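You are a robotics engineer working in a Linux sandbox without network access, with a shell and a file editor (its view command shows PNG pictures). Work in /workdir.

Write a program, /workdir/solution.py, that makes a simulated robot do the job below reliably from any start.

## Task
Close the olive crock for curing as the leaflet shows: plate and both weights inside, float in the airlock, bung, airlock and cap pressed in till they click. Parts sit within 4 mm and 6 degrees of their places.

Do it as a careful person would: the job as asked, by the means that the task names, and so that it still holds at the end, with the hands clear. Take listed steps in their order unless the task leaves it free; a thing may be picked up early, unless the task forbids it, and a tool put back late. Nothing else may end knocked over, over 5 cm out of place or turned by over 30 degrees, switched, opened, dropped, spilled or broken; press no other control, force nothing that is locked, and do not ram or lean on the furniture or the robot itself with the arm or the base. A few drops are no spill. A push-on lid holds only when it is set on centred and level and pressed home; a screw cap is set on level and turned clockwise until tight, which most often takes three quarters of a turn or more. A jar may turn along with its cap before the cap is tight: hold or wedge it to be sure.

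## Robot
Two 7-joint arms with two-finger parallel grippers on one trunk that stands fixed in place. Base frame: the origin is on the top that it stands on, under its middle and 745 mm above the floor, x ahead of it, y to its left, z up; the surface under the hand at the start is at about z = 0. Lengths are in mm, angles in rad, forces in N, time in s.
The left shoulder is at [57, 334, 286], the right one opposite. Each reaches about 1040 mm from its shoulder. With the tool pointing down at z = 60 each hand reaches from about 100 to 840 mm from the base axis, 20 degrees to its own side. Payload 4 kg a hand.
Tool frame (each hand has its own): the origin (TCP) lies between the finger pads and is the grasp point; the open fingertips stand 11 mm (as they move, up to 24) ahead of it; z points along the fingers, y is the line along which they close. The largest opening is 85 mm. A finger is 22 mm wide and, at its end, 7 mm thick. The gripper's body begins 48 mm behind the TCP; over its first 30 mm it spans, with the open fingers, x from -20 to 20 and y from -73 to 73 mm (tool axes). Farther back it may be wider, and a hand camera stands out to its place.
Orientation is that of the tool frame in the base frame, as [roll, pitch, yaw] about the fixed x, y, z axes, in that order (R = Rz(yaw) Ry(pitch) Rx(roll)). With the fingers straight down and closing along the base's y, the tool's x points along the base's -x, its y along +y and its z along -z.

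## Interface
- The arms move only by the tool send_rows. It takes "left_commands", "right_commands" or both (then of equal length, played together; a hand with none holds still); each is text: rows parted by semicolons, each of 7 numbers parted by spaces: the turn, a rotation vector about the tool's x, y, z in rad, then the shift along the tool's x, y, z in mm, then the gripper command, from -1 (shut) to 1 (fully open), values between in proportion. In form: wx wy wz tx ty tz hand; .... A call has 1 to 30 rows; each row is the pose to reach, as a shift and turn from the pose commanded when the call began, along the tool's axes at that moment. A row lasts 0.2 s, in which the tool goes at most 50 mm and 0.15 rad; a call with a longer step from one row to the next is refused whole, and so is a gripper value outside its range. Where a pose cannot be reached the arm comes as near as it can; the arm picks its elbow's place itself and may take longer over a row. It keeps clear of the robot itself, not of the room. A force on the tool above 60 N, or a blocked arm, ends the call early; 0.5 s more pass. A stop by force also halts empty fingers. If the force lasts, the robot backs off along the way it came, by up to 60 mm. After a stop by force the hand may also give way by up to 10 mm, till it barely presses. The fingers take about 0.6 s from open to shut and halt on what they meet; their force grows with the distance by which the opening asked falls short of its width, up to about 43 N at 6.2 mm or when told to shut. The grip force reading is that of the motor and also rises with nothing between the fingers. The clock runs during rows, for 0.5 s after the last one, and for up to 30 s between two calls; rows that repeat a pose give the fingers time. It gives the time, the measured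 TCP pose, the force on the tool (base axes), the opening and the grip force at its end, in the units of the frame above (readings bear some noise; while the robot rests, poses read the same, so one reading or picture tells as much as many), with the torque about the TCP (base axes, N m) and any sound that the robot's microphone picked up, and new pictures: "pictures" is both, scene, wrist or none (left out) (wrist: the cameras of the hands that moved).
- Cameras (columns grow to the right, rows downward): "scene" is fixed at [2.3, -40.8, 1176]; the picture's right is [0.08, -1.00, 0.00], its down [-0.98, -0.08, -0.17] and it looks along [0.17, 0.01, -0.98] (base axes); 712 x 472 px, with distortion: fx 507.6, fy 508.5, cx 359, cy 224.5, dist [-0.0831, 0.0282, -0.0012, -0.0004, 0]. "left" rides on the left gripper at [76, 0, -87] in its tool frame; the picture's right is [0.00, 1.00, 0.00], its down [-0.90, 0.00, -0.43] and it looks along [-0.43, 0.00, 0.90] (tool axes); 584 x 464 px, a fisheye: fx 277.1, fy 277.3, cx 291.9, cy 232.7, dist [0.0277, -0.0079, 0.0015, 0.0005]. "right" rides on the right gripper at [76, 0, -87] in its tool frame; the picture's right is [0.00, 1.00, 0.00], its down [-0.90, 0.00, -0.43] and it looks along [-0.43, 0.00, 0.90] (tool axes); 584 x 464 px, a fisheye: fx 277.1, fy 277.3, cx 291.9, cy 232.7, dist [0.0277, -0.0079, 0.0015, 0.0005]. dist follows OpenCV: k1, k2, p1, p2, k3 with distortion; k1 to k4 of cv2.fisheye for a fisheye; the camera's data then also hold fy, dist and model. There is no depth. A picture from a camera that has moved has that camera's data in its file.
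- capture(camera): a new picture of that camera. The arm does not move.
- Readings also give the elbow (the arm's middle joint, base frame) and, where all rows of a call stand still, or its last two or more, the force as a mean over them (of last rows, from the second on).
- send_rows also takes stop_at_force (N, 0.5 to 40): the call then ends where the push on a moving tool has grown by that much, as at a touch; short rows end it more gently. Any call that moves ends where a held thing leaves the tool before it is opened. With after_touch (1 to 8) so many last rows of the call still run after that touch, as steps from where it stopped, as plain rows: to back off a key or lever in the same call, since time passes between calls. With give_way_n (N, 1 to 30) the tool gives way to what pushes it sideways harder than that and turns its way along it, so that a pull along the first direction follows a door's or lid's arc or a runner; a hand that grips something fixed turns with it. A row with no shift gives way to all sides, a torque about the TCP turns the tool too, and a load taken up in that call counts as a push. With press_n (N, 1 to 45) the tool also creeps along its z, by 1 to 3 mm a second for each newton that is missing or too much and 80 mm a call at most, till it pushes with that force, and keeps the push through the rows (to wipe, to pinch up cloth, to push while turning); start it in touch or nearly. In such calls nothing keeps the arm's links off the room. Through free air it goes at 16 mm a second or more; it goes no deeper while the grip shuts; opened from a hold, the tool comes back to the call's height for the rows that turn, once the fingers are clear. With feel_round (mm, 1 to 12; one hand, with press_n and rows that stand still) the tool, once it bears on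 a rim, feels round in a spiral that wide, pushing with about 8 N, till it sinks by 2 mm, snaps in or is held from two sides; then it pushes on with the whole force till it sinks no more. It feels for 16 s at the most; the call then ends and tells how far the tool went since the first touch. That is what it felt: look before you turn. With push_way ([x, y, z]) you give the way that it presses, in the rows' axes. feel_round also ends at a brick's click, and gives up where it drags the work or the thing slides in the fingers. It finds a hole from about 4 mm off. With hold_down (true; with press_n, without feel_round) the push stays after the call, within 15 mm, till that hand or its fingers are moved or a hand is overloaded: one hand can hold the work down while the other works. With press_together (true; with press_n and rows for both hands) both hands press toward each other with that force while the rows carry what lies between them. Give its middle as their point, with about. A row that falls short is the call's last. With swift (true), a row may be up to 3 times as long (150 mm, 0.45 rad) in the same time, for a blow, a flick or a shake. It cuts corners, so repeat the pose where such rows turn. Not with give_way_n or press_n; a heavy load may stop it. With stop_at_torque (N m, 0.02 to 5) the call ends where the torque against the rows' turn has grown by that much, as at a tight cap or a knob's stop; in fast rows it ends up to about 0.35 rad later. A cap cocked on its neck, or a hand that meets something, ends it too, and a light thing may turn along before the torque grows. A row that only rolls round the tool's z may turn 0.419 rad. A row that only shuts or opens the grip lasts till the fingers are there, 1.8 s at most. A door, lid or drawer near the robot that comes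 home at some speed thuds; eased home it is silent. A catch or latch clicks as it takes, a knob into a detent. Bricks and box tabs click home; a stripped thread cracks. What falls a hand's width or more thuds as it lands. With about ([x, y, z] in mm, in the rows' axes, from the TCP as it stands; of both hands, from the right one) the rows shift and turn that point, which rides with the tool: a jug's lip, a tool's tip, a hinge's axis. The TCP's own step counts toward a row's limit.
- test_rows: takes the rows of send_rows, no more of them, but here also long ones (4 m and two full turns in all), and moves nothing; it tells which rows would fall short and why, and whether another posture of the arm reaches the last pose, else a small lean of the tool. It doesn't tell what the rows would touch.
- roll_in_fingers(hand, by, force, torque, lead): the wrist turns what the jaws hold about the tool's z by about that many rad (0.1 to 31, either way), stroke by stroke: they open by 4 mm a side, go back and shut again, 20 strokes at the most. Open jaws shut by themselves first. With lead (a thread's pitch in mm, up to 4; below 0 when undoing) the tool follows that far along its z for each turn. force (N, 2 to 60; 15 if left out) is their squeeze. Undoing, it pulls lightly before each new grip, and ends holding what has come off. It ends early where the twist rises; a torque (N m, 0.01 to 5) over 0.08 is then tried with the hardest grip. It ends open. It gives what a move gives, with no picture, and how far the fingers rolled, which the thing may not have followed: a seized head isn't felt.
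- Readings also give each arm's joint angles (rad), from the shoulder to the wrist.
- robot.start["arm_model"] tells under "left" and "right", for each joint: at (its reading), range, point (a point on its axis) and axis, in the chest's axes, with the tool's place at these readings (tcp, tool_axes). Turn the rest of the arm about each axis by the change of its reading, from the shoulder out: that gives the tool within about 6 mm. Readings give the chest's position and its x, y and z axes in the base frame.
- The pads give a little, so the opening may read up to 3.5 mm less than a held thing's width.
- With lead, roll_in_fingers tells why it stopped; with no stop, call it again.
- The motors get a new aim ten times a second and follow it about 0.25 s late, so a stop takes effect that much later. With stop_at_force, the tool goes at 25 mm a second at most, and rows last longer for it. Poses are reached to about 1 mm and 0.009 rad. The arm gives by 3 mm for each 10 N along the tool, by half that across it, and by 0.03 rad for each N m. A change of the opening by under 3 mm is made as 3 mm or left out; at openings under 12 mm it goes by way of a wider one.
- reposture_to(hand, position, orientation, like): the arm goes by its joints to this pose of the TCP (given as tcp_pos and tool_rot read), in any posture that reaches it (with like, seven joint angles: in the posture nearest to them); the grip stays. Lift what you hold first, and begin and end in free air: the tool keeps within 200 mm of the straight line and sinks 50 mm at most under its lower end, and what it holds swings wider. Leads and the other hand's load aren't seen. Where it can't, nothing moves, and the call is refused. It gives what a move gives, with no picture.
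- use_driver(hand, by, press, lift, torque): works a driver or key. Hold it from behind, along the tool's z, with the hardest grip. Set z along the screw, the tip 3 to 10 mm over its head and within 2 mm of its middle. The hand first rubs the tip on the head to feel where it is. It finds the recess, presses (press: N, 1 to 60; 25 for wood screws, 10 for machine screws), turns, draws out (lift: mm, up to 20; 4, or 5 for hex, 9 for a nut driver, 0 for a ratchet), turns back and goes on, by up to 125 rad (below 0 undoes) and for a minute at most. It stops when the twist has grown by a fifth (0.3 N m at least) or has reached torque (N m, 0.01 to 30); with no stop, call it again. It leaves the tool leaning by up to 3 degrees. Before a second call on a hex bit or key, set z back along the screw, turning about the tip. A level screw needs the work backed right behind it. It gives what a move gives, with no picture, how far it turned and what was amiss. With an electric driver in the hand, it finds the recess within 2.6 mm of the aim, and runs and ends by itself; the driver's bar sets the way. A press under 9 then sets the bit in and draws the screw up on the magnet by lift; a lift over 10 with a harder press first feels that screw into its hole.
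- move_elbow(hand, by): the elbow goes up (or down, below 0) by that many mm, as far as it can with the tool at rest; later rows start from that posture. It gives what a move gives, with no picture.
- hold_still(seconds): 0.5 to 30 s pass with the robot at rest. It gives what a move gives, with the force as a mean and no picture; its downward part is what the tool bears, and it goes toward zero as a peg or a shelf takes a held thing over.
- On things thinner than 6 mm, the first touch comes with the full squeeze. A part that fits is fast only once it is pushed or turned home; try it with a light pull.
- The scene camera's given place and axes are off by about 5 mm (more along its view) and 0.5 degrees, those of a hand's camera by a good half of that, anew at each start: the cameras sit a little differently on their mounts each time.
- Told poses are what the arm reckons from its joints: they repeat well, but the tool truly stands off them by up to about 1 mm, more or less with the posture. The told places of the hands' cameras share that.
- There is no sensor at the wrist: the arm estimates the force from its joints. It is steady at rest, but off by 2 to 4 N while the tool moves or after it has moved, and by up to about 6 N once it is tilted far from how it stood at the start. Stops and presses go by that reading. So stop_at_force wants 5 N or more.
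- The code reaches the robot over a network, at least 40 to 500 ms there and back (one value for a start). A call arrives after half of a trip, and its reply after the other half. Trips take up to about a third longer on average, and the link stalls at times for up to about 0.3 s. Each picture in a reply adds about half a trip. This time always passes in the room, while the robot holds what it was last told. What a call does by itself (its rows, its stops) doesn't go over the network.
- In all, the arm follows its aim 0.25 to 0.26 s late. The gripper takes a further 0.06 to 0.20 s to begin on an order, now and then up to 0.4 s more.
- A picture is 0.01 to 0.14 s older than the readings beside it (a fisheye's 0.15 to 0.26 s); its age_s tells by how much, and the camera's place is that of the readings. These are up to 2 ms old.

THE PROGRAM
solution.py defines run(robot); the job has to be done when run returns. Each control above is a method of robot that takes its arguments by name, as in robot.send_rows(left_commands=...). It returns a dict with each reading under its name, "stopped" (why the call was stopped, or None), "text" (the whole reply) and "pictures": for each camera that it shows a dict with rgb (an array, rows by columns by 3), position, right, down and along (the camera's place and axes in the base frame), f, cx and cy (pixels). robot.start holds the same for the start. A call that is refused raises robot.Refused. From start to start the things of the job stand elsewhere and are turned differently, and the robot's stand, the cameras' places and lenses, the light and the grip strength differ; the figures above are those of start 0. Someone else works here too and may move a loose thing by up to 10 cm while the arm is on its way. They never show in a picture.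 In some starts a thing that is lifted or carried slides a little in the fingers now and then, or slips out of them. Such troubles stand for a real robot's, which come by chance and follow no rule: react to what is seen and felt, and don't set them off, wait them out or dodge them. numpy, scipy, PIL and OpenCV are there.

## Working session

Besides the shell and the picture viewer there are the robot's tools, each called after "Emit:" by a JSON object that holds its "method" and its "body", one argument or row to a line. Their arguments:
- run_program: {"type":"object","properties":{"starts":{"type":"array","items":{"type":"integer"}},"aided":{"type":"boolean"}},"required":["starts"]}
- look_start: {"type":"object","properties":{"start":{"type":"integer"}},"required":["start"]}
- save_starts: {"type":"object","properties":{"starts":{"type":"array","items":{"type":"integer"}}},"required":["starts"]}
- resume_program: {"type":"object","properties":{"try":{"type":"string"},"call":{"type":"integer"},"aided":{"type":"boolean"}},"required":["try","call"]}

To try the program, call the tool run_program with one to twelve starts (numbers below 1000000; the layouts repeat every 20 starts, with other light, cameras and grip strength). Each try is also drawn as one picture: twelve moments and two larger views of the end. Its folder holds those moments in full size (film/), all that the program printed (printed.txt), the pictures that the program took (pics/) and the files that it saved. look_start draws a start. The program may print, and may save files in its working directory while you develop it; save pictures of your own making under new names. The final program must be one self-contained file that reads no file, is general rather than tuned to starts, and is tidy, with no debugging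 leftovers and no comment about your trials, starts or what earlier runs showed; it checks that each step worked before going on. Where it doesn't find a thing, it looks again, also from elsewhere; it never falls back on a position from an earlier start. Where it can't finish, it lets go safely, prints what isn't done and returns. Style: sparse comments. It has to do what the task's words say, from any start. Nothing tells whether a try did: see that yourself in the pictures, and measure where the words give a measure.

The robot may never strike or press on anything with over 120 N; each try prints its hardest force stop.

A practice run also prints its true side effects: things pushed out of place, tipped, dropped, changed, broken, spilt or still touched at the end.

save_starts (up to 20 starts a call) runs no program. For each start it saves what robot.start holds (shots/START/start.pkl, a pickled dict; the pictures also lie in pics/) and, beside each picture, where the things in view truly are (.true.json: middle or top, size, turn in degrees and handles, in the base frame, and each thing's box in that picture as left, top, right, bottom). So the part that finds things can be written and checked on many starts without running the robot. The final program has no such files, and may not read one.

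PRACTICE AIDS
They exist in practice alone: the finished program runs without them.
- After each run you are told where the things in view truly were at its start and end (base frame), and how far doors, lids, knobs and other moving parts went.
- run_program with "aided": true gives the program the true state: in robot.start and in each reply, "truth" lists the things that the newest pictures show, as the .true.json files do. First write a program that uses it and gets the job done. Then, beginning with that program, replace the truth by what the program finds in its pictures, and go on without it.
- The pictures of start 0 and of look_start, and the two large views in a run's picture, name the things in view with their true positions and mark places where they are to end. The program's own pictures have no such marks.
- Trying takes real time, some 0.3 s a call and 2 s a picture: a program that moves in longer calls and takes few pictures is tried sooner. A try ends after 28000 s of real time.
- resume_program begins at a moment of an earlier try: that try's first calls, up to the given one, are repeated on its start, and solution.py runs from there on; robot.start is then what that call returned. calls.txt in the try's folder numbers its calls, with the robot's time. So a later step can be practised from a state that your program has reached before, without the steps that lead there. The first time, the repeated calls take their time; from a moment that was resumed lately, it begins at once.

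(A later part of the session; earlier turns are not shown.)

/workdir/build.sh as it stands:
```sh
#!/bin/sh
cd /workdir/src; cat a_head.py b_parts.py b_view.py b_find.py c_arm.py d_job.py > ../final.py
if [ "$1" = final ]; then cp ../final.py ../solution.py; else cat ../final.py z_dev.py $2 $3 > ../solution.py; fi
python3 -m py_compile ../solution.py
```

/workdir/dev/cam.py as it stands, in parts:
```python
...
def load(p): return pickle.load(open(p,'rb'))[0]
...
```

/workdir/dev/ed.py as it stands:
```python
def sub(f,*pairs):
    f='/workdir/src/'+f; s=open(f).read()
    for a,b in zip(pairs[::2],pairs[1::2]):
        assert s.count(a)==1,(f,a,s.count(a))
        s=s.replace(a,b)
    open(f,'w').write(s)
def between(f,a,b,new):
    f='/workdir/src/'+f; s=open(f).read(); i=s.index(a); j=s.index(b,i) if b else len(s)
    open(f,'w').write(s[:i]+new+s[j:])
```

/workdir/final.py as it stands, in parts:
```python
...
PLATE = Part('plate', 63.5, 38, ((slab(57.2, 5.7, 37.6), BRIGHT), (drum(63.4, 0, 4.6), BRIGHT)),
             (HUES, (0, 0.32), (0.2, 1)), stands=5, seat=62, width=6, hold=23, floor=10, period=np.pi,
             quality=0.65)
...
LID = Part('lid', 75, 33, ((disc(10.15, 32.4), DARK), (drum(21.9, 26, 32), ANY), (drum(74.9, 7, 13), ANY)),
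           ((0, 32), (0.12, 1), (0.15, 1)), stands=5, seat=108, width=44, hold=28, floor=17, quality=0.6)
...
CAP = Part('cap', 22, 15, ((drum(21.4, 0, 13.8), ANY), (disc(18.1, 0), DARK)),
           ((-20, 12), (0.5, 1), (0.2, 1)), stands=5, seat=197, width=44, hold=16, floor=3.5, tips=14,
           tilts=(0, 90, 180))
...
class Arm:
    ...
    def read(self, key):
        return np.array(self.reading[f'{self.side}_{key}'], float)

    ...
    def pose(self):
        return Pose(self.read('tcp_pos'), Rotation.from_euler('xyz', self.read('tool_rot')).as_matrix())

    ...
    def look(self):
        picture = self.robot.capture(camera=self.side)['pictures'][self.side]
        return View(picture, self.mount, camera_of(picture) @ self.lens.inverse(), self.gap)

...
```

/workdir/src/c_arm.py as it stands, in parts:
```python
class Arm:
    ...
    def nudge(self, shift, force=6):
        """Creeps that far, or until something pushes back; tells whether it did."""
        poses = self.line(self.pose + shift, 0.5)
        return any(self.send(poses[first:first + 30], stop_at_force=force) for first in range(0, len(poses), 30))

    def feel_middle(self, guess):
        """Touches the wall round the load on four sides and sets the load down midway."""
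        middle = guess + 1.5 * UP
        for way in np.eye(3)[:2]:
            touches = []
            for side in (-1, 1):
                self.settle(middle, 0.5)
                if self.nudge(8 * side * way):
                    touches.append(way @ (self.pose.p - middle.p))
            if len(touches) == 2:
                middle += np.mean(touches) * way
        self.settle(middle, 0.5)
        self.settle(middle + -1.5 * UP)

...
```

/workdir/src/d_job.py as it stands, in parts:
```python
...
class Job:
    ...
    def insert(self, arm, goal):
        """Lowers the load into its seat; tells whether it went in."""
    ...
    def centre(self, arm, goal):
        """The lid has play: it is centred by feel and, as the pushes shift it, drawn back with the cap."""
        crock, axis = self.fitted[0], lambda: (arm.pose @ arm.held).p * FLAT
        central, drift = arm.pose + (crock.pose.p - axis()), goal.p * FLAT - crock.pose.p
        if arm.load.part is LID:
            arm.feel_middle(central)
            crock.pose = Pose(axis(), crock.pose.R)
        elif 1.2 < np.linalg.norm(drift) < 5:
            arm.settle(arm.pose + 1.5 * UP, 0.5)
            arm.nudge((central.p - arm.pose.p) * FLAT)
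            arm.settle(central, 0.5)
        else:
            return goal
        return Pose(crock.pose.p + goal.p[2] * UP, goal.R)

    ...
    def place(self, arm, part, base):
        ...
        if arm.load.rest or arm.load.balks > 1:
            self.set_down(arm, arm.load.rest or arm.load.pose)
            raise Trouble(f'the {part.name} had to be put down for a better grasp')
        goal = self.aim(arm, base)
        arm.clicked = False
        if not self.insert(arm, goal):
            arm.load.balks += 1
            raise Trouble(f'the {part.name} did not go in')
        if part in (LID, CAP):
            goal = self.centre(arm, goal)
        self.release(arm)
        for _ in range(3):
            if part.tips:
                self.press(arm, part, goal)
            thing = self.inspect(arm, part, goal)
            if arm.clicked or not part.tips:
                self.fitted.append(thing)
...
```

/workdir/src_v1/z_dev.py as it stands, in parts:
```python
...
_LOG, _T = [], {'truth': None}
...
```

Emit:
{"method": "run_program", "body": {
  "starts": [120,121,122,123,124,125,126,127,128,129]
}}

```text
start 120: the program ran to its end; ended at 541 s after 362 calls; force stops 0; side effects: none; picture: runs/047_start120/film.png
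truly, at the start (base frame, mm): olive crock middle [397.0, 109.0, 58.0], turned 21.0 degrees; pressing plate middle [321.0, 521.0, 24.0], turned -57.0 degrees; half-moon weight middle [255.0, 353.0, 22.0], turned 36.0 degrees; half-moon weight middle [394.0, 380.0, 22.0], turned 93.0 degrees; crock lid middle [344.0, -156.0, 22.0], turned -90.0 degrees; airlock float middle [340.0, -306.0, 25.0], turned -90.0 degrees; rubber bung middle [104.0, -129.0, 14.0], turned -127.0 degrees; airlock body middle [437.0, -311.0, 38.0], turned -90.0 degrees; airlock cap middle [453.0, -224.0, 13.0], turned -90.0 degrees; olive crock leaflet middle [605.0, 127.0, 133.0], turned -90.0 degrees; airlock tray middle [353.0, -211.0, 11.0], turned -90.0 degrees; weights tray middle [344.0, 450.0, 6.0], turned -87.0 degrees
truly, at the end (base frame, mm): olive crock middle [397.0, 109.0, 58.0], turned 21.0 degrees; pressing plate middle [398.0, 108.0, 81.0], turned -124.0 degrees; half-moon weight middle [426.0, 89.0, 83.0], turned -124.0 degrees; half-moon weight middle [371.0, 126.0, 83.0], turned 56.0 degrees; crock lid middle [396.0, 108.0, 125.0], turned -68.0 degrees; airlock float middle [397.0, 109.0, 180.0], turned -41.0 degrees; rubber bung middle [396.0, 108.0, 144.0], turned -150.0 degrees; airlock body middle [396.0, 108.0, 174.0], turned -37.0 degrees; airlock cap middle [396.0, 108.0, 204.0], turned -68.0 degrees; balcony door left sash middle [289.0, 741.0, 362.0], slid to 0.0 (shut 0.0, open 600.0); weights tray middle [344.0, 450.0, 6.0], turned -87.0 degrees; airlock tray middle [353.0, -211.0, 11.0], turned -90.0 degrees
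truly, parts that move: balcony door left sash slides from 0 (shut) to 600 (open) mm: 0 at the start, 0 to 0 on the way, 0 at the end

start 121: the program ran to its end; ended at 591 s after 365 calls; force stops 0; side effects: none; picture: runs/047_start121/film.png
truly, at the start (base frame, mm): olive crock middle [375.0, 149.0, 58.0], turned 5.0 degrees; pressing plate middle [303.0, 569.0, 24.0], turned -60.0 degrees; half-moon weight middle [262.0, 425.0, 22.0], turned -90.0 degrees; half-moon weight middle [370.0, 426.0, 22.0], turned 90.0 degrees; crock lid middle [345.0, -153.0, 22.0], turned -90.0 degrees; airlock float middle [343.0, -303.0, 25.0], turned -90.0 degrees; rubber bung middle [115.0, -251.0, 14.0], turned 36.0 degrees; airlock body middle [440.0, -308.0, 38.0], turned -90.0 degrees; airlock cap middle [455.0, -220.0, 13.0], turned -90.0 degrees; olive crock leaflet middle [605.0, 127.0, 133.0], turned -90.0 degrees; airlock tray middle [355.0, -208.0, 11.0], turned -90.0 degrees; weights tray middle [323.0, 497.0, 6.0], turned -90.0 degrees
truly, at the end (base frame, mm): olive crock middle [375.0, 149.0, 58.0], turned 5.0 degrees; pressing plate middle [375.0, 149.0, 81.0], turned -120.0 degrees; half-moon weight middle [405.0, 131.0, 83.0], turned -120.0 degrees; half-moon weight middle [345.0, 165.0, 83.0], turned 60.0 degrees; crock lid middle [375.0, 148.0, 125.0], turned -63.0 degrees; airlock float middle [375.0, 147.0, 180.0], turned -44.0 degrees; rubber bung middle [375.0, 148.0, 144.0], turned 80.0 degrees; airlock body middle [375.0, 148.0, 174.0], turned -33.0 degrees; airlock cap middle [375.0, 148.0, 204.0], turned -52.0 degrees; balcony door left sash middle [289.0, 741.0, 362.0], slid to 0.0 (shut 0.0, open 600.0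); weights tray middle [323.0, 497.0, 6.0], turned -90.0 degrees; airlock tray middle [355.0, -208.0, 11.0], turned -90.0 degrees
truly, parts that move: balcony door left sash slides from 0 (shut) to 600 (open) mm: 0 at the start, 0 to 0 on the way, 0 at the end

start 122: the program ran to its end; ended at 586 s after 354 calls; force stops 0; side effects: none; picture: runs/047_start122/film.png
truly, at the start (base frame, mm): olive crock middle [384.0, -27.0, 58.0], turned -96.0 degrees; pressing plate middle [328.0, 342.0, 24.0], turned -63.0 degrees; half-moon weight middle [283.0, 174.0, 22.0], turned -129.0 degrees; half-moon weight middle [386.0, 194.0, 22.0], turned 87.0 degrees; crock lid middle [345.0, -353.0, 22.0], turned -90.0 degrees; airlock float middle [343.0, -503.0, 25.0], turned -90.0 degrees; rubber bung middle [198.0, -483.0, 14.0], turned -32.0 degrees; airlock body middle [440.0, -508.0, 38.0], turned -90.0 degrees; airlock cap middle [455.0, -420.0, 13.0], turned -90.0 degrees; olive crock leaflet middle [605.0, -73.0, 133.0], turned -90.0 degrees; airlock tray middle [355.0, -408.0, 11.0], turned -90.0 degrees
truly, at the end (base frame, mm): olive crock middle [384.0, -27.0, 58.0], turned -96.0 degrees; pressing plate middle [384.0, -29.0, 81.0], turned -138.0 degrees; half-moon weight middle [407.0, -55.0, 83.0], turned -138.0 degrees; half-moon weight middle [361.0, -4.0, 83.0], turned 42.0 degrees; crock lid middle [384.0, -28.0, 125.0], turned -47.0 degrees; airlock float middle [385.0, -27.0, 180.0], turned -17.0 degrees; rubber bung middle [384.0, -28.0, 144.0], turned 54.0 degrees; airlock body middle [384.0, -28.0, 174.0], turned -17.0 degrees; airlock cap middle [384.0, -28.0, 204.0], turned -32.0 degrees; balcony door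 left sash middle [289.0, 541.0, 362.0], slid to 0.0 (shut 0.0, open 600.0); weights tray middle [344.0, 269.0, 6.0], turned -93.0 degrees; airlock tray middle [355.0, -408.0, 11.0], turned -90.0 degrees
truly, parts that move: balcony door left sash slides from 0 (shut) to 600 (open) mm: 0 at the start, 0 to 0 on the way, 0 at the end

start 123: the program ran to its end; ended at 756 s after 386 calls; force stops 0; side effects: none; picture: runs/047_start123/film.png
truly, at the start (base frame, mm): olive crock middle [409.0, 93.0, 58.0], turned -92.0 degrees; pressing plate middle [323.0, 530.0, 24.0], turned -57.0 degrees; half-moon weight middle [288.0, 384.0, 22.0], turned -87.0 degrees; half-moon weight middle [396.0, 389.0, 22.0], turned 93.0 degrees; crock lid middle [345.0, -153.0, 22.0], turned -90.0 degrees; airlock float middle [343.0, -303.0, 25.0], turned -90.0 degrees; rubber bung middle [95.0, -83.0, 14.0], turned -72.0 degrees; airlock body middle [440.0, -308.0, 38.0], turned -90.0 degrees; airlock cap middle [455.0, -220.0, 13.0], turned -90.0 degrees; olive crock leaflet middle [610.0, 113.0, 133.0], turned -89.0 degrees; airlock tray middle [355.0, -208.0, 11.0], turned -90.0 degrees; weights tray middle [346.0, 459.0, 6.0], turned -87.0 degrees
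truly, at the end (base frame, mm): olive crock middle [409.0, 94.0, 58.0], turned -92.0 degrees; pressing plate middle [409.0, 91.0, 81.0], turned -124.0 degrees; half-moon weight middle [437.0, 72.0, 83.0], turned -124.0 degrees; half-moon weight middle [381.0, 109.0, 83.0], turned 55.0 degrees; crock lid middle [408.0, 93.0, 125.0], turned -70.0 degrees; airlock float middle [409.0, 93.0, 180.0], turned -45.0 degrees; rubber bung middle [408.0, 93.0, 144.0], turned -84.0 degrees; airlock body middle [408.0, 93.0, 174.0], turned -40.0 degrees; airlock cap middle [408.0, 93.0, 204.0], turned -55.0 degrees; balcony door left sash middle [289.0, 741.0, 362.0], slid to 0.0 (shut 0.0, open 600.0); weights tray middle [346.0, 459.0, 6.0], turned -87.0 degrees; airlock tray middle [355.0, -208.0, 11.0], turned -90.0 degrees
truly, parts that move: balcony door left sash slides from 0 (shut) to 600 (open) mm: 0 at the start, 0 to 0 on the way, 0 at the end
Trying again: the bung is not where it was

start 124: the program ran to its end; ended at 663 s after 365 calls; force stops 0; side effects: none; picture: runs/047_start124/film.png
truly, at the start (base frame, mm): olive crock middle [387.0, -52.0, 58.0], turned -86.0 degrees; pressing plate middle [323.0, 414.0, 24.0], turned -60.0 degrees; half-moon weight middle [282.0, 270.0, 22.0], turned -90.0 degrees; half-moon weight middle [390.0, 271.0, 22.0], turned 90.0 degrees; crock lid middle [345.0, -303.0, 22.0], turned -90.0 degrees; airlock float middle [343.0, -453.0, 25.0], turned -90.0 degrees; rubber bung middle [146.0, -301.0, 14.0], turned -164.0 degrees; airlock body middle [440.0, -458.0, 38.0], turned -90.0 degrees; airlock cap middle [455.0, -370.0, 13.0], turned -90.0 degrees; olive crock leaflet middle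 [612.0, -10.0, 133.0], turned -90.0 degrees; airlock tray middle [355.0, -358.0, 11.0], turned -90.0 degrees
truly, at the end (base frame, mm): olive crock middle [387.0, -52.0, 58.0], turned -86.0 degrees; pressing plate middle [388.0, -52.0, 81.0], turned -139.0 degrees; half-moon weight middle [411.0, -77.0, 83.0], turned -139.0 degrees; half-moon weight middle [367.0, -26.0, 83.0], turned 41.0 degrees; crock lid middle [387.0, -53.0, 125.0], turned -49.0 degrees; airlock float middle [387.0, -54.0, 180.0], turned -11.0 degrees; rubber bung middle [387.0, -53.0, 144.0], turned -154.0 degrees; airlock body middle [387.0, -53.0, 174.0], turned -35.0 degrees; airlock cap middle [387.0, -53.0, 204.0], turned -50.0 degrees; balcony door left sash middle [289.0, 591.0, 362.0], slid to 0.0 (shut 0.0, open 600.0); weights tray middle [344.0, 342.0, 6.0], turned -90.0 degrees; airlock tray middle [355.0, -358.0, 11.0], turned -90.0 degrees
truly, parts that move: balcony door left sash slides from 0 (shut) to 600 (open) mm: 0 at the start, 0 to 0 on the way, 0 at the end

start 125: the program ran to its end; ended at 562 s after 363 calls; force stops 0; side effects: none; picture: runs/047_start125/film.png
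truly, at the start (base frame, mm): olive crock middle [394.0, 73.0, 58.0], turned -91.0 degrees; pressing plate middle [327.0, 521.0, 24.0], turned -59.0 degrees; half-moon weight middle [266.0, 357.0, 22.0], turned 135.0 degrees; half-moon weight middle [395.0, 377.0, 22.0], turned 91.0 degrees; crock lid middle [345.0, -153.0, 22.0], turned -90.0 degrees; airlock float middle [343.0, -303.0, 25.0], turned -90.0 degrees; rubber bung middle [97.0, -149.0, 14.0], turned 110.0 degrees; airlock body middle [440.0, -308.0, 38.0], turned -90.0 degrees; airlock cap middle [455.0, -220.0, 13.0], turned -90.0 degrees; olive crock leaflet middle [605.0, 127.0, 133.0], turned -90.0 degrees; airlock tray middle [355.0, -208.0, 11.0], turned -90.0 degrees; weights tray middle [348.0, 449.0, 6.0], turned -89.0 degrees
truly, at the end (base frame, mm): olive crock middle [394.0, 73.0, 58.0], turned -91.0 degrees; pressing plate middle [394.0, 73.0, 81.0], turned -128.0 degrees; half-moon weight middle [422.0, 52.0, 83.0], turned -128.0 degrees; half-moon weight middle [366.0, 94.0, 83.0], turned 53.0 degrees; crock lid middle [393.0, 73.0, 125.0], turned -69.0 degrees; airlock float middle [394.0, 72.0, 180.0], turned -44.0 degrees; rubber bung middle [393.0, 73.0, 144.0], turned 82.0 degrees; airlock body middle [393.0, 73.0, 174.0], turned -40.0 degrees; airlock cap middle [393.0, 73.0, 204.0], turned -55.0 degrees; weights tray middle [348.0, 449.0, 6.0], turned -89.0 degrees; balcony door left sash middle [289.0, 741.0, 362.0], slid to 0.0 (shut 0.0, open 600.0); airlock tray middle [355.0, -208.0, 11.0], turned -90.0 degrees
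truly, parts that move: balcony door left sash slides from 0 (shut) to 600 (open) mm: 0 at the start, 0 to 0 on the way, 0 at the end

start 126: the program ran to its end; ended at 599 s after 379 calls; force stops 0; side effects: none; picture: runs/047_start126/film.png
truly, at the start (base frame, mm): olive crock middle [406.0, -73.0, 58.0], turned -100.0 degrees; pressing plate middle [316.0, 400.0, 24.0], turned -57.0 degrees; half-moon weight middle [283.0, 254.0, 22.0], turned -87.0 degrees; half-moon weight middle [391.0, 260.0, 22.0], turned 93.0 degrees; crock lid middle [345.0, -303.0, 22.0], turned -90.0 degrees; airlock float middle [343.0, -453.0, 25.0], turned -90.0 degrees; rubber bung middle [122.0, -193.0, 14.0], turned -119.0 degrees; airlock body middle [440.0, -458.0, 38.0], turned -90.0 degrees; airlock cap middle [455.0, -370.0, 13.0], turned -90.0 degrees; olive crock leaflet middle [605.0, -23.0, 133.0], turned -90.0 degrees; airlock tray middle [355.0, -358.0, 11.0], turned -90.0 degrees
truly, at the end (base frame, mm): olive crock middle [405.0, -73.0, 58.0], turned -100.0 degrees; pressing plate middle [406.0, -72.0, 81.0], turned -139.0 degrees; half-moon weight middle [430.0, -99.0, 83.0], turned -139.0 degrees; half-moon weight middle [385.0, -46.0, 83.0], turned 41.0 degrees; crock lid middle [406.0, -73.0, 125.0], turned -56.0 degrees; airlock float middle [406.0, -74.0, 180.0], turned -15.0 degrees; rubber bung middle [406.0, -73.0, 144.0], turned -157.0 degrees; airlock body middle [406.0, -73.0, 174.0], turned -39.0 degrees; airlock cap middle [406.0, -73.0, 204.0], turned -38.0 degrees; balcony door left sash middle [289.0, 591.0, 362.0], slid to 0.0 (shut 0.0, open 600.0); weights tray middle [340.0, 329.0, 6.0], turned -87.0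 degrees; airlock tray middle [355.0, -358.0, 11.0], turned -90.0 degrees
truly, parts that move: balcony door left sash slides from 0 (shut) to 600 (open) mm: 0 at the start, 0 to 0 on the way, 0 at the end
Trying again: the left arm was stopped: stopped in row 4 (left hand): the held thing left the tool; the commanded pose is now the measured one

start 127: the program ran to its end; ended at 539 s after 360 calls; force stops 0; side effects: none; picture: runs/047_start127/film.png
truly, at the start (base frame, mm): olive crock middle [406.0, -73.0, 58.0], turned 1.0 degrees; pressing plate middle [322.0, 353.0, 24.0], turned -64.0 degrees; half-moon weight middle [270.0, 213.0, 22.0], turned -94.0 degrees; half-moon weight middle [378.0, 205.0, 22.0], turned 86.0 degrees; crock lid middle [345.0, -353.0, 22.0], turned -90.0 degrees; airlock float middle [343.0, -503.0, 25.0], turned -90.0 degrees; rubber bung middle [233.0, -416.0, 19.0], turned 88.0 degrees; airlock body middle [440.0, -508.0, 38.0], turned -90.0 degrees; airlock cap middle [455.0, -420.0, 13.0], turned -90.0 degrees; olive crock leaflet middle [610.0, -41.0, 133.0], turned -90.0 degrees; airlock tray middle [355.0, -408.0, 11.0], turned -90.0 degrees
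truly, at the end (base frame, mm): olive crock middle [406.0, -73.0, 58.0], turned 1.0 degrees; pressing plate middle [407.0, -72.0, 81.0], turned -139.0 degrees; half-moon weight middle [431.0, -97.0, 83.0], turned -138.0 degrees; half-moon weight middle [385.0, -45.0, 83.0], turned 41.0 degrees; crock lid middle [407.0, -73.0, 125.0], turned -53.0 degrees; airlock float middle [406.0, -72.0, 180.0], turned -23.0 degrees; rubber bung middle [407.0, -73.0, 144.0], turned 157.0 degrees; airlock body middle [407.0, -73.0, 174.0], turned -23.0 degrees; airlock cap middle [407.0, -73.0, 204.0], turned -24.0 degrees; balcony door left sash middle [289.0, 541.0, 362.0], slid to 0.0 (shut 0.0, open 600.0); weights tray middle [337.0, 280.0, 6.0], turned -94.0 degrees; airlock tray middle [355.0, -408.0, 11.0], turned -90.0 degrees
truly, parts that move: balcony door left sash slides from 0 (shut) to 600 (open) mm: 0 at the start, 0 to 0 on the way, 0 at the end

start 128: the program ran to its end; ended at 546 s after 362 calls; force stops 0; side effects: none; picture: runs/047_start128/film.png
truly, at the start (base frame, mm): olive crock middle [396.0, 108.0, 58.0], turned -14.0 degrees; pressing plate middle [301.0, 551.0, 24.0], turned -56.0 degrees; half-moon weight middle [250.0, 362.0, 22.0], turned 155.0 degrees; half-moon weight middle [377.0, 412.0, 22.0], turned 94.0 degrees; crock lid middle [345.0, -153.0, 22.0], turned -90.0 degrees; airlock float middle [343.0, -303.0, 25.0], turned -90.0 degrees; rubber bung middle [133.0, -194.0, 14.0], turned -136.0 degrees; airlock body middle [440.0, -308.0, 38.0], turned -90.0 degrees; airlock cap middle [455.0, -220.0, 13.0], turned -90.0 degrees; olive crock leaflet middle [612.0, 134.0, 133.0], turned -90.0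 degrees; airlock tray middle [355.0, -208.0, 11.0], turned -90.0 degrees; weights tray middle [326.0, 481.0, 6.0], turned -86.0 degrees
truly, at the end (base frame, mm): olive crock middle [396.0, 108.0, 58.0], turned -15.0 degrees; pressing plate middle [397.0, 107.0, 81.0], turned -123.0 degrees; half-moon weight middle [369.0, 128.0, 83.0], turned 57.0 degrees; half-moon weight middle [426.0, 90.0, 83.0], turned -123.0 degrees; crock lid middle [394.0, 108.0, 125.0], turned -68.0 degrees; airlock float middle [396.0, 107.0, 180.0], turned -46.0 degrees; rubber bung middle [394.0, 108.0, 144.0], turned -144.0 degrees; airlock body middle [394.0, 108.0, 174.0], turned -38.0 degrees; airlock cap middle [394.0, 108.0, 204.0], turned -67.0 degrees; balcony door left sash middle [289.0, 741.0, 362.0], slid to 0.0 (shut 0.0, open 600.0); weights tray middle [326.0, 481.0, 6.0], turned -86.0 degrees; airlock tray middle [356.0, -208.0, 11.0], turned -90.0 degrees
truly, parts that move: balcony door left sash slides from 0 (shut) to 600 (open) mm: 0 at the start, 0 to 0 on the way, 0 at the end

start 129: the program ran to its end; ended at 553 s after 363 calls; force stops 0; side effects: none; picture: runs/047_start129/film.png
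truly, at the start (base frame, mm): olive crock middle [397.0, 193.0, 58.0], turned 2.0 degrees; pressing plate middle [316.0, 556.0, 24.0], turned -65.0 degrees; half-moon weight middle [236.0, 390.0, 22.0], turned 153.0 degrees; half-moon weight middle [370.0, 407.0, 22.0], turned 85.0 degrees; crock lid middle [345.0, -153.0, 22.0], turned -90.0 degrees; airlock float middle [343.0, -303.0, 25.0], turned -90.0 degrees; rubber bung middle [94.0, -117.0, 14.0], turned 39.0 degrees; airlock body middle [440.0, -308.0, 38.0], turned -90.0 degrees; airlock cap middle [455.0, -220.0, 13.0], turned -90.0 degrees; airlock tray middle [355.0, -208.0, 11.0], turned -90.0 degrees; olive crock leaflet middle [612.0, 214.0, 133.0], turned -90.0 degrees; weights tray middle [330.0, 483.0, 6.0], turned -95.0 degrees
truly, at the end (base frame, mm): olive crock middle [397.0, 193.0, 58.0], turned 2.0 degrees; pressing plate middle [397.0, 193.0, 81.0], turned -112.0 degrees; half-moon weight middle [429.0, 180.0, 83.0], turned -113.0 degrees; half-moon weight middle [365.0, 206.0, 83.0], turned 67.0 degrees; crock lid middle [396.0, 192.0, 125.0], turned -63.0 degrees; airlock float middle [395.0, 192.0, 180.0], turned -43.0 degrees; rubber bung middle [396.0, 192.0, 144.0], turned 51.0 degrees; airlock body middle [396.0, 192.0, 174.0], turned -33.0 degrees; airlock cap middle [396.0, 192.0, 204.0], turned -48.0 degrees; balcony door left sash middle [289.0, 741.0, 362.0], slid to 0.0 (shut 0.0, open 600.0); weights tray middle [330.0, 483.0, 6.0], turned -95.0 degrees; airlock tray middle [355.0, -208.0, 11.0], turned -90.0 degrees
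truly, parts that move: balcony door left sash slides from 0 (shut) to 600 (open) mm: 0 at the start, 0 to 0 on the way, 0 at the end
```

```bash
cd /workdir && cp final.py final_v2.py && rm -rf src_v2 && cp -r src src_v2; cat dev/meas.py; ls runs/047_start123; cat runs/047_start123/printed.txt | head; cat start0/pics/*scene*.json | head -50
```

```text
import numpy as np
T={100:((397,109),(397,110,-124),(426,90),(368,130),(398,107),(397,106)),
101:((375,149),(374,148,-120),(405,132),(345,165),(374,148),(372,147)),
102:((384,-27),(385,-28,-138),(407,-52),(362,-2),(383,-27),(383,-26)),
103:((409,94),(409,94,-124),(438,75),(380,114),(408,93),(409,93)),
104:((387,-52),(388,-51,-139),(411,-76),(367,-24),(387,-53),(385,-54)),
105:((394,73),(395,72,-127),(422,52),(367,94),(392,72),(392,71)),
106:((406,-73),(406,-72,-139),(429,-97),(383,-46),(405,-75),(407,-75)),
107:((406,-73),(406,-73,-139),(429,-100),(384,-47),(406,-73),(406,-72)),
108:((396,108),(395,108,-124),(423,90),(366,127),(395,106),(396,105)),
109:((397,193),(398,192,-112),(430,178),(365,204),(397,191),(397,191))}
for s,(c,p,w1,w2,l,f) in T.items():
    c,l,f=map(np.array,(c,l,f)); a=np.radians(p[2]); n=np.array([-np.sin(a),np.cos(a)]); p=np.array(p[:2]); N=np.linalg.norm
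    print(s,'plate %.1f weights %.1f %.1f lid/bung/airlock/cap %.1f float-crock %.1f float-airlock %.1f'%(N(p-c),N(w1-p-34.4*n),N(w2-p+34.4*n),N(l-c),N(f-c),N(f-l)))
calls.txt
film
film.png
pics
printed.txt
solution.py
Trying again: the bung is not where it was
{"position": [2.3, -40.8, 1176.0], "right": [0.0792, -0.9969, 0.0], "down": [-0.9816, -0.0779, -0.1741], "along": [0.1736, 0.0138, -0.9847], "f": 507.6, "cx": 359.0, "cy": 224.5, "fy": 508.5, "dist": [-0.0831, 0.0282, -0.0012, -0.0004, 0], "model": "radial", "age_s": 0.131}
```

View /workdir/runs/047_start123/film.png

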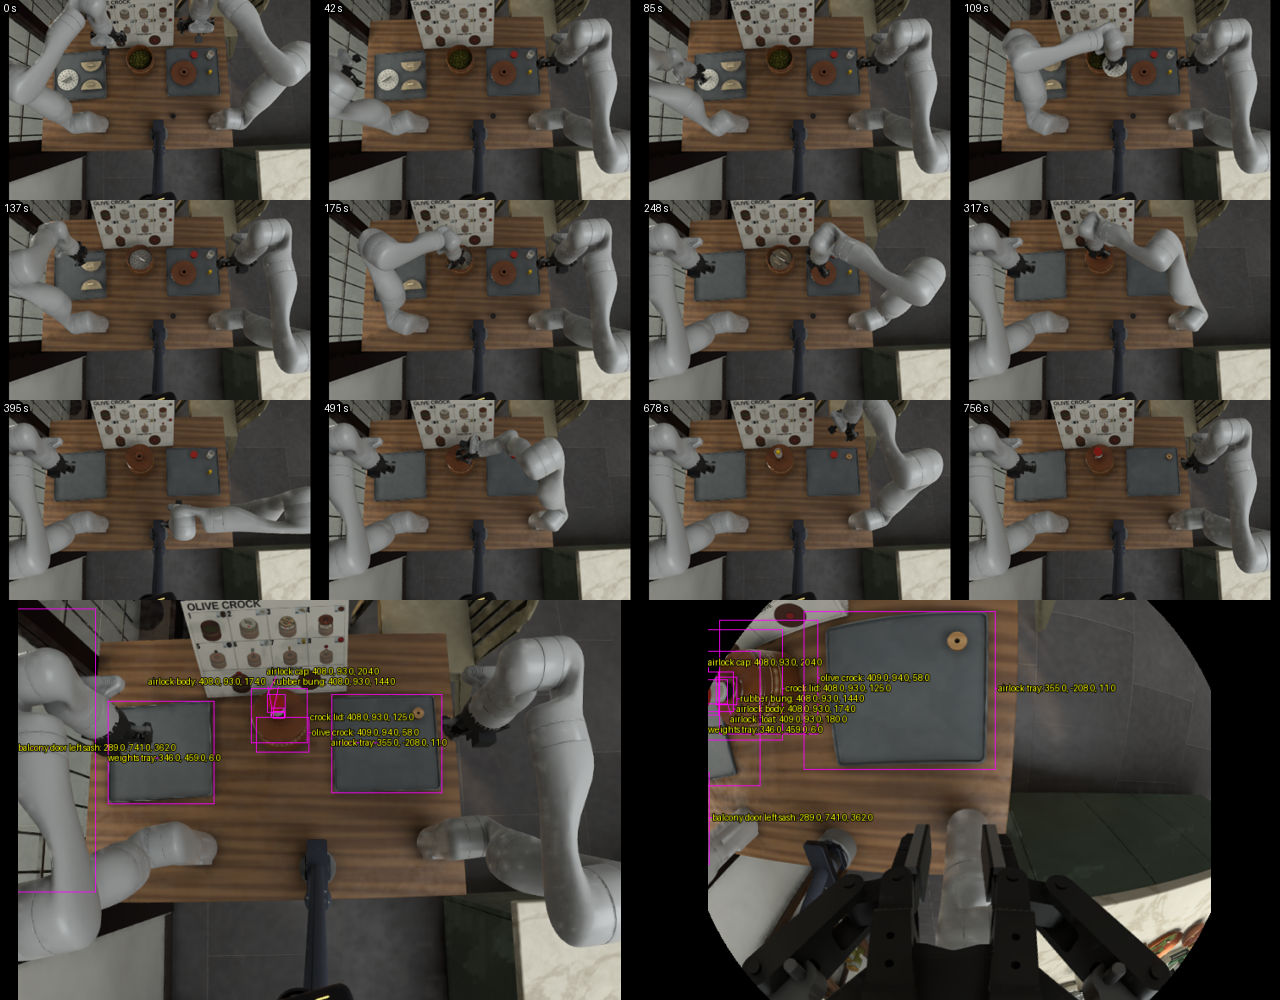

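```bash
cd /workdir && cat > dev/meas2.py <<'EOF'
import numpy as np,sys
T={120:((397,109),(398,108,-124),(426,89),(371,126),(396,108),(397,109)),
121:((375,149),(375,149,-120),(405,131),(345,165),(375,148),(375,147)),
122:((384,-27),(384,-29,-138),(407,-55),(361,-4),(384,-28),(385,-27)),
123:((409,94),(409,91,-124),(437,72),(381,109),(408,93),(409,93)),
124:((387,-52),(388,-52,-139),(411,-77),(367,-26),(387,-53),(387,-54)),
125:((394,73),(394,73,-128),(422,52),(366,94),(393,73),(394,72)),
126:((405,-73),(406,-72,-139),(430,-99),(385,-46),(406,-73),(406,-74)),
127:((406,-73),(407,-72,-139),(431,-97),(385,-45),(407,-73),(406,-72)),
128:((396,108),(397,107,-123),(426,90),(369,128),(394,108),(396,107)),
129:((397,193),(397,193,-112),(429,180),(365,206),(396,192),(395,192))}
exec(open('/workdir/dev/more.txt').read()) if len(sys.argv)>1 else 0
for s,(c,p,w1,w2,l,f) in T.items():
    c,l,f=map(np.array,(c,l,f)); a=np.radians(p[2]); n=np.array([-np.sin(a),np.cos(a)]); p=np.array(p[:2]); N=np.linalg.norm
    print(s,'plate %.1f weights-plate %.1f %.1f weights-crock %.1f %.1f lid stack %.1f float-crock %.1f float-airlock %.1f'%(N(p-c),N(w1-p-34.4*n),N(w2-p+34.4*n),N(w1-c-34.4*n),N(w2-c+34.4*n),N(l-c),N(f-c),N(f-l)))
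EOF
python3 dev/meas2.py; python3 dev/meas.py; cat runs/047_start123/calls.txt | head -70 | cut -c1-150
```

```text
120 plate 1.4 weights-plate 0.6 2.0 weights-crock 0.9 3.4 lid stack 1.4 float-crock 0.0 float-airlock 1.4
121 plate 0.0 weights-plate 0.8 1.2 weights-crock 0.8 1.2 lid stack 1.0 float-crock 2.0 float-airlock 1.0
122 plate 2.0 weights-plate 0.4 0.6 weights-crock 2.4 2.6 lid stack 1.0 float-crock 1.0 float-airlock 1.4
123 plate 3.0 weights-plate 0.6 1.3 weights-crock 2.8 4.3 lid stack 1.4 float-crock 1.0 float-airlock 1.0
124 plate 1.0 weights-plate 1.1 1.6 weights-crock 1.7 2.6 lid stack 1.0 float-crock 2.0 float-airlock 1.0
125 plate 0.0 weights-plate 0.9 0.9 weights-crock 0.9 0.9 lid stack 1.0 float-crock 1.0 float-airlock 1.4
126 plate 1.4 weights-plate 1.8 1.6 weights-crock 2.4 2.8 lid stack 1.0 float-crock 1.4 float-airlock 1.0
127 plate 1.4 weights-plate 1.7 1.2 weights-crock 3.1 2.6 lid stack 1.0 float-crock 1.0 float-airlock 1.4
128 plate 1.4 weights-plate 1.7 2.4 weights-crock 1.4 2.2 lid stack 2.0 float-crock 1.0 float-airlock 2.2
129 plate 0.0 weights-plate 0.2 0.2 weights-crock 0.2 0.2 lid stack 1.4 float-crock 2.2 float-airlock 1.0
100 plate 1.0 weights 0.9 0.9 lid/bung/airlock/cap 2.2 float-crock 3.0 float-airlock 1.4
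101 plate 1.4 weights 1.7 0.8 lid/bung/airlock/cap 1.4 float-crock 3.6 float-airlock 2.2
102 plate 1.4 weights 1.9 0.4 lid/bung/airlock/cap 1.0 float-crock 1.4 float-airlock 1.0
103 plate 0.0 weights 0.5 0.9 lid/bung/airlock/cap 1.4 float-crock 1.0 float-airlock 1.0
104 plate 1.4 weights 1.1 1.9 lid/bung/airlock/cap 1.0 float-crock 2.8 float-airlock 2.2
105 plate 1.4 weights 0.8 1.4 lid/bung/airlock/cap 2.2 float-crock 2.8 float-airlock 1.0
106 plate 1.0 weights 1.1 0.4 lid/bung/airlock/cap 2.2 float-crock 2.2 float-airlock 2.0
107 plate 0.0 weights 1.1 0.6 lid/bung/airlock/cap 0.0 float-crock 1.0 float-airlock 1.0
108 plate 1.0 weights 1.3 0.5 lid/bung/airlock/cap 2.2 float-crock 3.0 float-airlock 1.4
109 plate 1.4 weights 1.1 1.4 lid/bung/airlock/cap 2.0 float-crock 2.0 float-airlock 0.0
1 8.6 s reposture_to
2 9.9 s send_rows
3 10.3 s capture
4 27.0 s reposture_to
5 28.3 s send_rows
6 28.7 s capture
7 36.8 s reposture_to
8 38.1 s send_rows
9 42.1 s send_rows
10 43.4 s send_rows
11 43.8 s capture
12 47.1 s send_rows
13 48.4 s send_rows
14 48.8 s capture
15 54.3 s send_rows
16 57.2 s send_rows
17 58.5 s send_rows
18 58.9 s capture
19 61.4 s send_rows
20 63.1 s send_rows
21 64.4 s send_rows
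22 64.9 s capture
23 69.2 s send_rows
24 70.5 s send_rows
25 70.9 s capture
26 77.8 s reposture_to
27 79.7 s send_rows
28 80.2 s capture
29 81.8 s send_rows
30 85.3 s send_rows
31 85.7 s capture
32 87.4 s send_rows
33 89.9 s send_rows
34 90.3 s capture
35 92.1 s send_rows
36 93.4 s send_rows
37 94.7 s send_rows
38 96.0 s send_rows
39 97.8 s send_rows
40 99.5 s send_rows
41 102.0 s send_rows
42 107.2 s send_rows
43 108.6 s send_rows
44 109.0 s capture
45 112.0 s send_rows
46 113.5 s send_rows
47 114.9 s send_rows
48 115.3 s capture
49 116.9 s send_rows
50 120.8 s send_rows
51 122.7 s send_rows
52 124.4 s send_rows
53 125.9 s send_rows
54 128.2 s send_rows
55 129.5 s send_rows
56 129.9 s capture
57 131.9 s send_rows
58 135.2 s reposture_to
59 137.1 s send_rows
60 137.6 s capture
61 139.2 s send_rows
62 142.7 s send_rows
63 143.1 s capture
64 144.8 s send_rows
65 147.3 s send_rows
66 147.7 s capture
67 149.4 s send_rows
68 151.1 s send_rows
69 152.8 s send_rows
70 154.6 s send_rows
```

```bash
cd /workdir && python3 - <<'EOF'
import sys; sys.path.insert(0,'dev')
from ed import *
sub('d_job.py','''        """The lid has play: it is centred by feel and, as the pushes shift it, drawn back with the cap."""''','''        """Plate and lid have play and are centred by feel; as the pushes shift the lid, the cap draws it back."""''',
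'''        if arm.load.part is LID:
            arm.feel_middle''','''        if arm.load.part is not CAP:
            arm.feel_middle''','if part in (LID, CAP):','if part in (PLATE, LID, CAP):')
EOF
cat > src/x_plate.py <<'EOF'


STEPS = STEPS[:1]


def _rel(arm):
    arm.look()
    t = {x['name']: x for x in _T['truth'] or []}
    return [[int(v) for v in t[n]['centre']] + [t[n]['tilt']] for n in ('olive crock', 'pressing plate') if n in t]


_centre = Job.centre


def _c(self, arm, goal):
    print('  FEEL before', arm.load.part.name, (self.fitted[0].pose.p - (arm.pose @ arm.held).p).round(1)[:2], _rel(arm))
    g = _centre(self, arm, goal)
    print('  FEEL after ', (self.fitted[0].pose.p - (arm.pose @ arm.held).p).round(1)[:2], (g.p - goal.p).round(1), _rel(arm))
    return g


Job.centre = _c
EOF
./build.sh dev x_plate.py
```

```text
(no output)
```

Emit:
{"method": "run_program", "body": {
  "starts": [123,122,127,120],
  "aided": true
}}

```text
start 123: the program ran to its end; ended at 285 s after 145 calls; force stops 0; side effects: none; picture: runs/048_start123/film.png
truly, at the start (base frame, mm): olive crock middle [409.0, 93.0, 58.0], turned -92.0 degrees; pressing plate middle [323.0, 530.0, 24.0], turned -57.0 degrees; half-moon weight middle [288.0, 384.0, 22.0], turned -87.0 degrees; half-moon weight middle [396.0, 389.0, 22.0], turned 93.0 degrees; crock lid middle [345.0, -153.0, 22.0], turned -90.0 degrees; airlock float middle [343.0, -303.0, 25.0], turned -90.0 degrees; rubber bung middle [95.0, -83.0, 14.0], turned -72.0 degrees; airlock body middle [440.0, -308.0, 38.0], turned -90.0 degrees; airlock cap middle [455.0, -220.0, 13.0], turned -90.0 degrees; olive crock leaflet middle [610.0, 113.0, 133.0], turned -89.0 degrees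; airlock tray middle [355.0, -208.0, 11.0], turned -90.0 degrees; weights tray middle [346.0, 459.0, 6.0], turned -87.0 degrees
truly, at the end (base frame, mm): olive crock middle [409.0, 93.0, 58.0], turned -92.0 degrees; pressing plate middle [409.0, 94.0, 81.0], turned -124.0 degrees; half-moon weight middle [438.0, 73.0, 83.0], turned -124.0 degrees; half-moon weight middle [381.0, 112.0, 83.0], turned 55.0 degrees; crock lid middle [345.0, -153.0, 22.0], turned -90.0 degrees; airlock float middle [343.0, -303.0, 25.0], turned -90.0 degrees; rubber bung middle [95.0, -83.0, 14.0], turned -72.0 degrees; airlock body middle [440.0, -308.0, 38.0], turned -90.0 degrees; airlock cap middle [455.0, -220.0, 13.0], turned -90.0 degrees; balcony door left sash middle [289.0, 741.0, 362.0], slid to 0.0 (shut 0.0, open 600.0); weights tray middle [346.0, 459.0, 6.0], turned -87.0 degrees; airlock tray middle [355.0, -208.0, 11.0], turned -90.0 degrees
truly, parts that move: balcony door left sash slides from 0 (shut) to 600 (open) mm: 0 at the start, 0 to 0 on the way, 0 at the end

start 122: the program ran to its end; ended at 251 s after 148 calls; force stops 0; side effects: none; picture: runs/048_start122/film.png
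truly, at the start (base frame, mm): olive crock middle [384.0, -27.0, 58.0], turned -96.0 degrees; pressing plate middle [328.0, 342.0, 24.0], turned -63.0 degrees; half-moon weight middle [283.0, 174.0, 22.0], turned -129.0 degrees; half-moon weight middle [386.0, 194.0, 22.0], turned 87.0 degrees; crock lid middle [345.0, -353.0, 22.0], turned -90.0 degrees; airlock float middle [343.0, -503.0, 25.0], turned -90.0 degrees; rubber bung middle [198.0, -483.0, 14.0], turned -32.0 degrees; airlock body middle [440.0, -508.0, 38.0], turned -90.0 degrees; airlock cap middle [455.0, -420.0, 13.0], turned -90.0 degrees; olive crock leaflet middle [605.0, -73.0, 133.0], turned -90.0 degrees; airlock tray middle [355.0, -408.0, 11.0], turned -90.0 degrees
truly, at the end (base frame, mm): olive crock middle [384.0, -27.0, 58.0], turned -96.0 degrees; pressing plate middle [384.0, -27.0, 81.0], turned -138.0 degrees; half-moon weight middle [407.0, -53.0, 83.0], turned -138.0 degrees; half-moon weight middle [363.0, -2.0, 83.0], turned 42.0 degrees; crock lid middle [345.0, -353.0, 22.0], turned -90.0 degrees; airlock float middle [343.0, -503.0, 25.0], turned -90.0 degrees; rubber bung middle [198.0, -483.0, 14.0], turned -32.0 degrees; airlock body middle [440.0, -508.0, 38.0], turned -90.0 degrees; airlock cap middle [455.0, -420.0, 13.0], turned -90.0 degrees; balcony door left sash middle [289.0, 541.0, 362.0], slid to 0.0 (shut 0.0, open 600.0); weights tray middle [344.0, 269.0, 6.0], turned -93.0 degrees; airlock tray middle [355.0, -408.0, 11.0], turned -90.0 degrees
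truly, parts that move: balcony door left sash slides from 0 (shut) to 600 (open) mm: 0 at the start, 0 to 0 on the way, 0 at the end

start 127: the program ran to its end; ended at 226 s after 149 calls; force stops 0; side effects: none; picture: runs/048_start127/film.png
truly, at the start (base frame, mm): olive crock middle [406.0, -73.0, 58.0], turned 1.0 degrees; pressing plate middle [322.0, 353.0, 24.0], turned -64.0 degrees; half-moon weight middle [270.0, 213.0, 22.0], turned -94.0 degrees; half-moon weight middle [378.0, 205.0, 22.0], turned 86.0 degrees; crock lid middle [345.0, -353.0, 22.0], turned -90.0 degrees; airlock float middle [343.0, -503.0, 25.0], turned -90.0 degrees; rubber bung middle [233.0, -416.0, 19.0], turned 88.0 degrees; airlock body middle [440.0, -508.0, 38.0], turned -90.0 degrees; airlock cap middle [455.0, -420.0, 13.0], turned -90.0 degrees; olive crock leaflet middle [610.0, -41.0, 133.0], turned -90.0 degrees; airlock tray middle [355.0, -408.0, 11.0], turned -90.0 degrees
truly, at the end (base frame, mm): olive crock middle [406.0, -73.0, 58.0], turned 1.0 degrees; pressing plate middle [406.0, -73.0, 81.0], turned -140.0 degrees; half-moon weight middle [430.0, -98.0, 83.0], turned -140.0 degrees; half-moon weight middle [385.0, -46.0, 83.0], turned 40.0 degrees; crock lid middle [345.0, -353.0, 22.0], turned -90.0 degrees; airlock float middle [343.0, -503.0, 25.0], turned -90.0 degrees; rubber bung middle [233.0, -416.0, 19.0], turned 88.0 degrees; airlock body middle [440.0, -508.0, 38.0], turned -90.0 degrees; airlock cap middle [455.0, -420.0, 13.0], turned -90.0 degrees; balcony door left sash middle [289.0, 541.0, 362.0], slid to 0.0 (shut 0.0, open 600.0); weights tray middle [337.0, 280.0, 6.0], turned -94.0 degrees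; airlock tray middle [355.0, -408.0, 11.0], turned -90.0 degrees
truly, parts that move: balcony door left sash slides from 0 (shut) to 600 (open) mm: 0 at the start, 0 to 0 on the way, 0 at the end

start 120: the program ran to its end; ended at 254 s after 163 calls; force stops 0; side effects: none; picture: runs/048_start120/film.png
truly, at the start (base frame, mm): olive crock middle [397.0, 109.0, 58.0], turned 21.0 degrees; pressing plate middle [321.0, 521.0, 24.0], turned -57.0 degrees; half-moon weight middle [255.0, 353.0, 22.0], turned 36.0 degrees; half-moon weight middle [394.0, 380.0, 22.0], turned 93.0 degrees; crock lid middle [344.0, -156.0, 22.0], turned -90.0 degrees; airlock float middle [340.0, -306.0, 25.0], turned -90.0 degrees; rubber bung middle [104.0, -129.0, 14.0], turned -127.0 degrees; airlock body middle [437.0, -311.0, 38.0], turned -90.0 degrees; airlock cap middle [453.0, -224.0, 13.0], turned -90.0 degrees; olive crock leaflet middle [605.0, 127.0, 133.0], turned -90.0 degrees; airlock tray middle [353.0, -211.0, 11.0], turned -90.0 degrees; weights tray middle [344.0, 450.0, 6.0], turned -87.0 degrees
truly, at the end (base frame, mm): olive crock middle [397.0, 109.0, 58.0], turned 21.0 degrees; pressing plate middle [397.0, 109.0, 81.0], turned -123.0 degrees; half-moon weight middle [426.0, 90.0, 83.0], turned -124.0 degrees; half-moon weight middle [369.0, 128.0, 83.0], turned 57.0 degrees; crock lid middle [344.0, -156.0, 22.0], turned -90.0 degrees; airlock float middle [340.0, -306.0, 25.0], turned -90.0 degrees; rubber bung middle [104.0, -129.0, 14.0], turned -127.0 degrees; airlock body middle [437.0, -311.0, 38.0], turned -90.0 degrees; airlock cap middle [453.0, -224.0, 13.0], turned -90.0 degrees; balcony door left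 sash middle [289.0, 741.0, 362.0], slid to 0.0 (shut 0.0, open 600.0); weights tray middle [344.0, 450.0, 6.0], turned -87.0 degrees; airlock tray middle [353.0, -211.0, 11.0], turned -90.0 degrees
truly, parts that move: balcony door left sash slides from 0 (shut) to 600 (open) mm: 0 at the start, 0 to 0 on the way, 0 at the end
Trying again: the plate is not where it was
```

```bash
cd /workdir && cp final_v2.py solution.py; for f in runs/048*/out.txt; do echo $f; grep -A7 "FEEL before" $f | cut -c1-130; grep -E "DONE|Trying" $f; done
```

```text
runs/048_start120/out.txt
  FEEL before plate [0.7 0.2] [[397, 109, 58, 0], [396, 109, 81, 0]]
   125.6 left {'stop_at_force': 6} p=[392.6, 109.0, 105.6] F=[0.4, -0.9, 0.1] gap=6.0 ["stopped in row 17 (left hand): the force o
   132.3 left {'stop_at_force': 6} p=[400.4, 108.5, 104.6] F=[-1.5, -2.3, -0.2] gap=6.0 ["stopped in row 17 (left hand): the force
   136.9 left {'stop_at_force': 6} p=[396.2, 104.9, 104.7] F=[-0.3, -1.2, 0.3] gap=6.0 ["stopped in row 16 (left hand): the force 
   144.4 left {'stop_at_force': 6} p=[396.5, 112.3, 105.3] F=[-0.1, -3.8, -0.1] gap=6.0 ["stopped in row 16 (left hand): the force
  FEEL after  [0. 0.] [0.4 0.3 0. ] [[397, 109, 58, 0], [397, 109, 81, 0]]
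   find #17 plate t0 r15: 0.93 [397.0, 109.1, 62.0] err=[-0.0, 0.1, 0.0] yaw=0.5
 154.7 DONE plate off [-0.2, -0.5, 0.0]
Trying again: the plate is not where it was
 154.7 DONE plate off [-0.2, -0.5, 0.0]
 198.8 DONE weight off [1.1, -1.0, 0.0]
 244.8 DONE weight off [-0.1, -0.5, 0.0]
runs/048_start122/out.txt
  FEEL before plate [-0.3  0.5] [[384, -27, 58, 0], [384, -28, 81, 0]]
   115.8 left {'stop_at_force': 6} p=[381.9, -26.6, 97.8] F=[1.6, -1.7, -0.2] gap=6.1 ["stopped in row 17 (left hand): the force o
   124.0 left {'stop_at_force': 6} p=[389.3, -27.2, 97.5] F=[0.3, -1.1, 1.5] gap=6.1 ["stopped in row 16 (left hand): the force on
   128.4 left {'stop_at_force': 6} p=[386.0, -31.0, 97.2] F=[2.1, 1.7, 0.1] gap=6.1 ["stopped in row 13 (left hand): the force on 
   136.9 left {'stop_at_force': 6} p=[385.3, -23.4, 98.1] F=[1.3, -1.6, -0.5] gap=6.1 ["stopped in row 17 (left hand): the force o
  FEEL after  [0. 0.] [ 0.  -0.3  0. ] [[384, -27, 58, 0], [384, -27, 81, 0]]
   find #14 plate t0 r15: 0.92 [385.2, -27.5, 62.0] err=[1.2, -0.5, 0.0] yaw=-0.0
 147.2 DONE plate off [0.1, 0.5, 0.0]
 147.2 DONE plate off [0.1, 0.5, 0.0]
 188.7 DONE weight off [1.4, -1.0, 0.0]
 238.3 DONE weight off [-1.3, -0.8, 0.0]
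runs/048_start123/out.txt
  FEEL before plate [ 0.1 -0.2] [[409, 93, 58, 0], [409, 92, 81, 0]]
   122.3 left {'stop_at_force': 6} p=[404.6, 92.0, 97.6] F=[1.1, -0.7, 0.2] gap=6.0 ["stopped in row 16 (left hand): the force on 
   129.1 left {'stop_at_force': 6} p=[411.7, 92.1, 96.9] F=[-2.1, -0.6, -0.5] gap=6.0 ["stopped in row 15 (left hand): the force o
   133.8 left {'stop_at_force': 6} p=[407.7, 89.7, 97.1] F=[-1.0, -0.3, -0.3] gap=6.0 ["stopped in row 12 (left hand): the force o
   143.6 left {'stop_at_force': 6} p=[408.5, 97.0, 96.9] F=[1.7, -1.2, -0.4] gap=6.0 ["stopped in row 17 (left hand): the force on
  FEEL after  [0. 0.] [-0.2  2.4  0. ] [[409, 93, 58, 0], [409, 94, 81, 0]]
   find #14 plate t0 r15: 0.74 [408.4, 93.5, 62.0] err=[-0.6, -0.5, 0.0] yaw=-0.8
 161.5 DONE plate off [0.4, -1.5, 0.0]
 161.5 DONE plate off [0.4, -1.5, 0.0]
 215.1 DONE weight off [1.6, -1.6, 0.0]
 269.2 DONE weight off [0.0, -0.8, 0.0]
runs/048_start127/out.txt
  FEEL before plate [0.3 0.1] [[406, -73, 58, 0], [406, -73, 81, 0]]
   106.8 left {'stop_at_force': 6} p=[401.4, -71.8, 96.8] F=[0.8, -1.0, -0.9] gap=6.0 ["stopped in row 17 (left hand): the force o
   114.8 left {'stop_at_force': 6} p=[408.9, -72.4, 96.3] F=[-4.8, -1.0, -0.2] gap=6.0 
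   122.3 left {'stop_at_force': 6} p=[404.4, -76.1, 95.5] F=[-0.2, 1.5, -2.2] gap=6.0 ["stopped in row 15 (left hand): the force o
   129.4 left {'stop_at_force': 6} p=[405.1, -68.6, 96.9] F=[-0.1, -1.0, -1.0] gap=6.0 ["stopped in row 17 (left hand): the force 
  FEEL after  [0. 0.] [-0.1  0.   0. ] [[406, -73, 58, 0], [406, -73, 81, 0]]
   find #14 plate t0 r15: 0.90 [405.9, -71.0, 62.0] err=[-0.1, 2.0, 0.0] yaw=-0.1
 142.2 DONE plate off [0.6, 0.6, 0.0]
 142.2 DONE plate off [0.6, 0.6, 0.0]
 176.8 DONE weight off [1.3, 0.1, 0.0]
 215.1 DONE weight off [0.9, 0.8, 0.0]
```

```bash
cd /workdir && python3 - <<'EOF'
import sys; sys.path.insert(0,'dev')
from ed import *
sub('c_arm.py','self.nudge(8 * side * way)','self.nudge(11 * side * way)')
EOF
./build.sh final; awk 'length>120' solution.py; diff final_v2.py solution.py
```

```text
597c597
<                 if self.nudge(8 * side * way):
---
>                 if self.nudge(11 * side * way):
1012c1012
<         """The lid has play: it is centred by feel and, as the pushes shift it, drawn back with the cap."""
---
>         """Plate and lid have play and are centred by feel; as the pushes shift the lid, the cap draws it back."""
1015c1015
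<         if arm.load.part is LID:
---
>         if arm.load.part is not CAP:
1082c1082
<         if part in (LID, CAP):
---
>         if part in (PLATE, LID, CAP):
```

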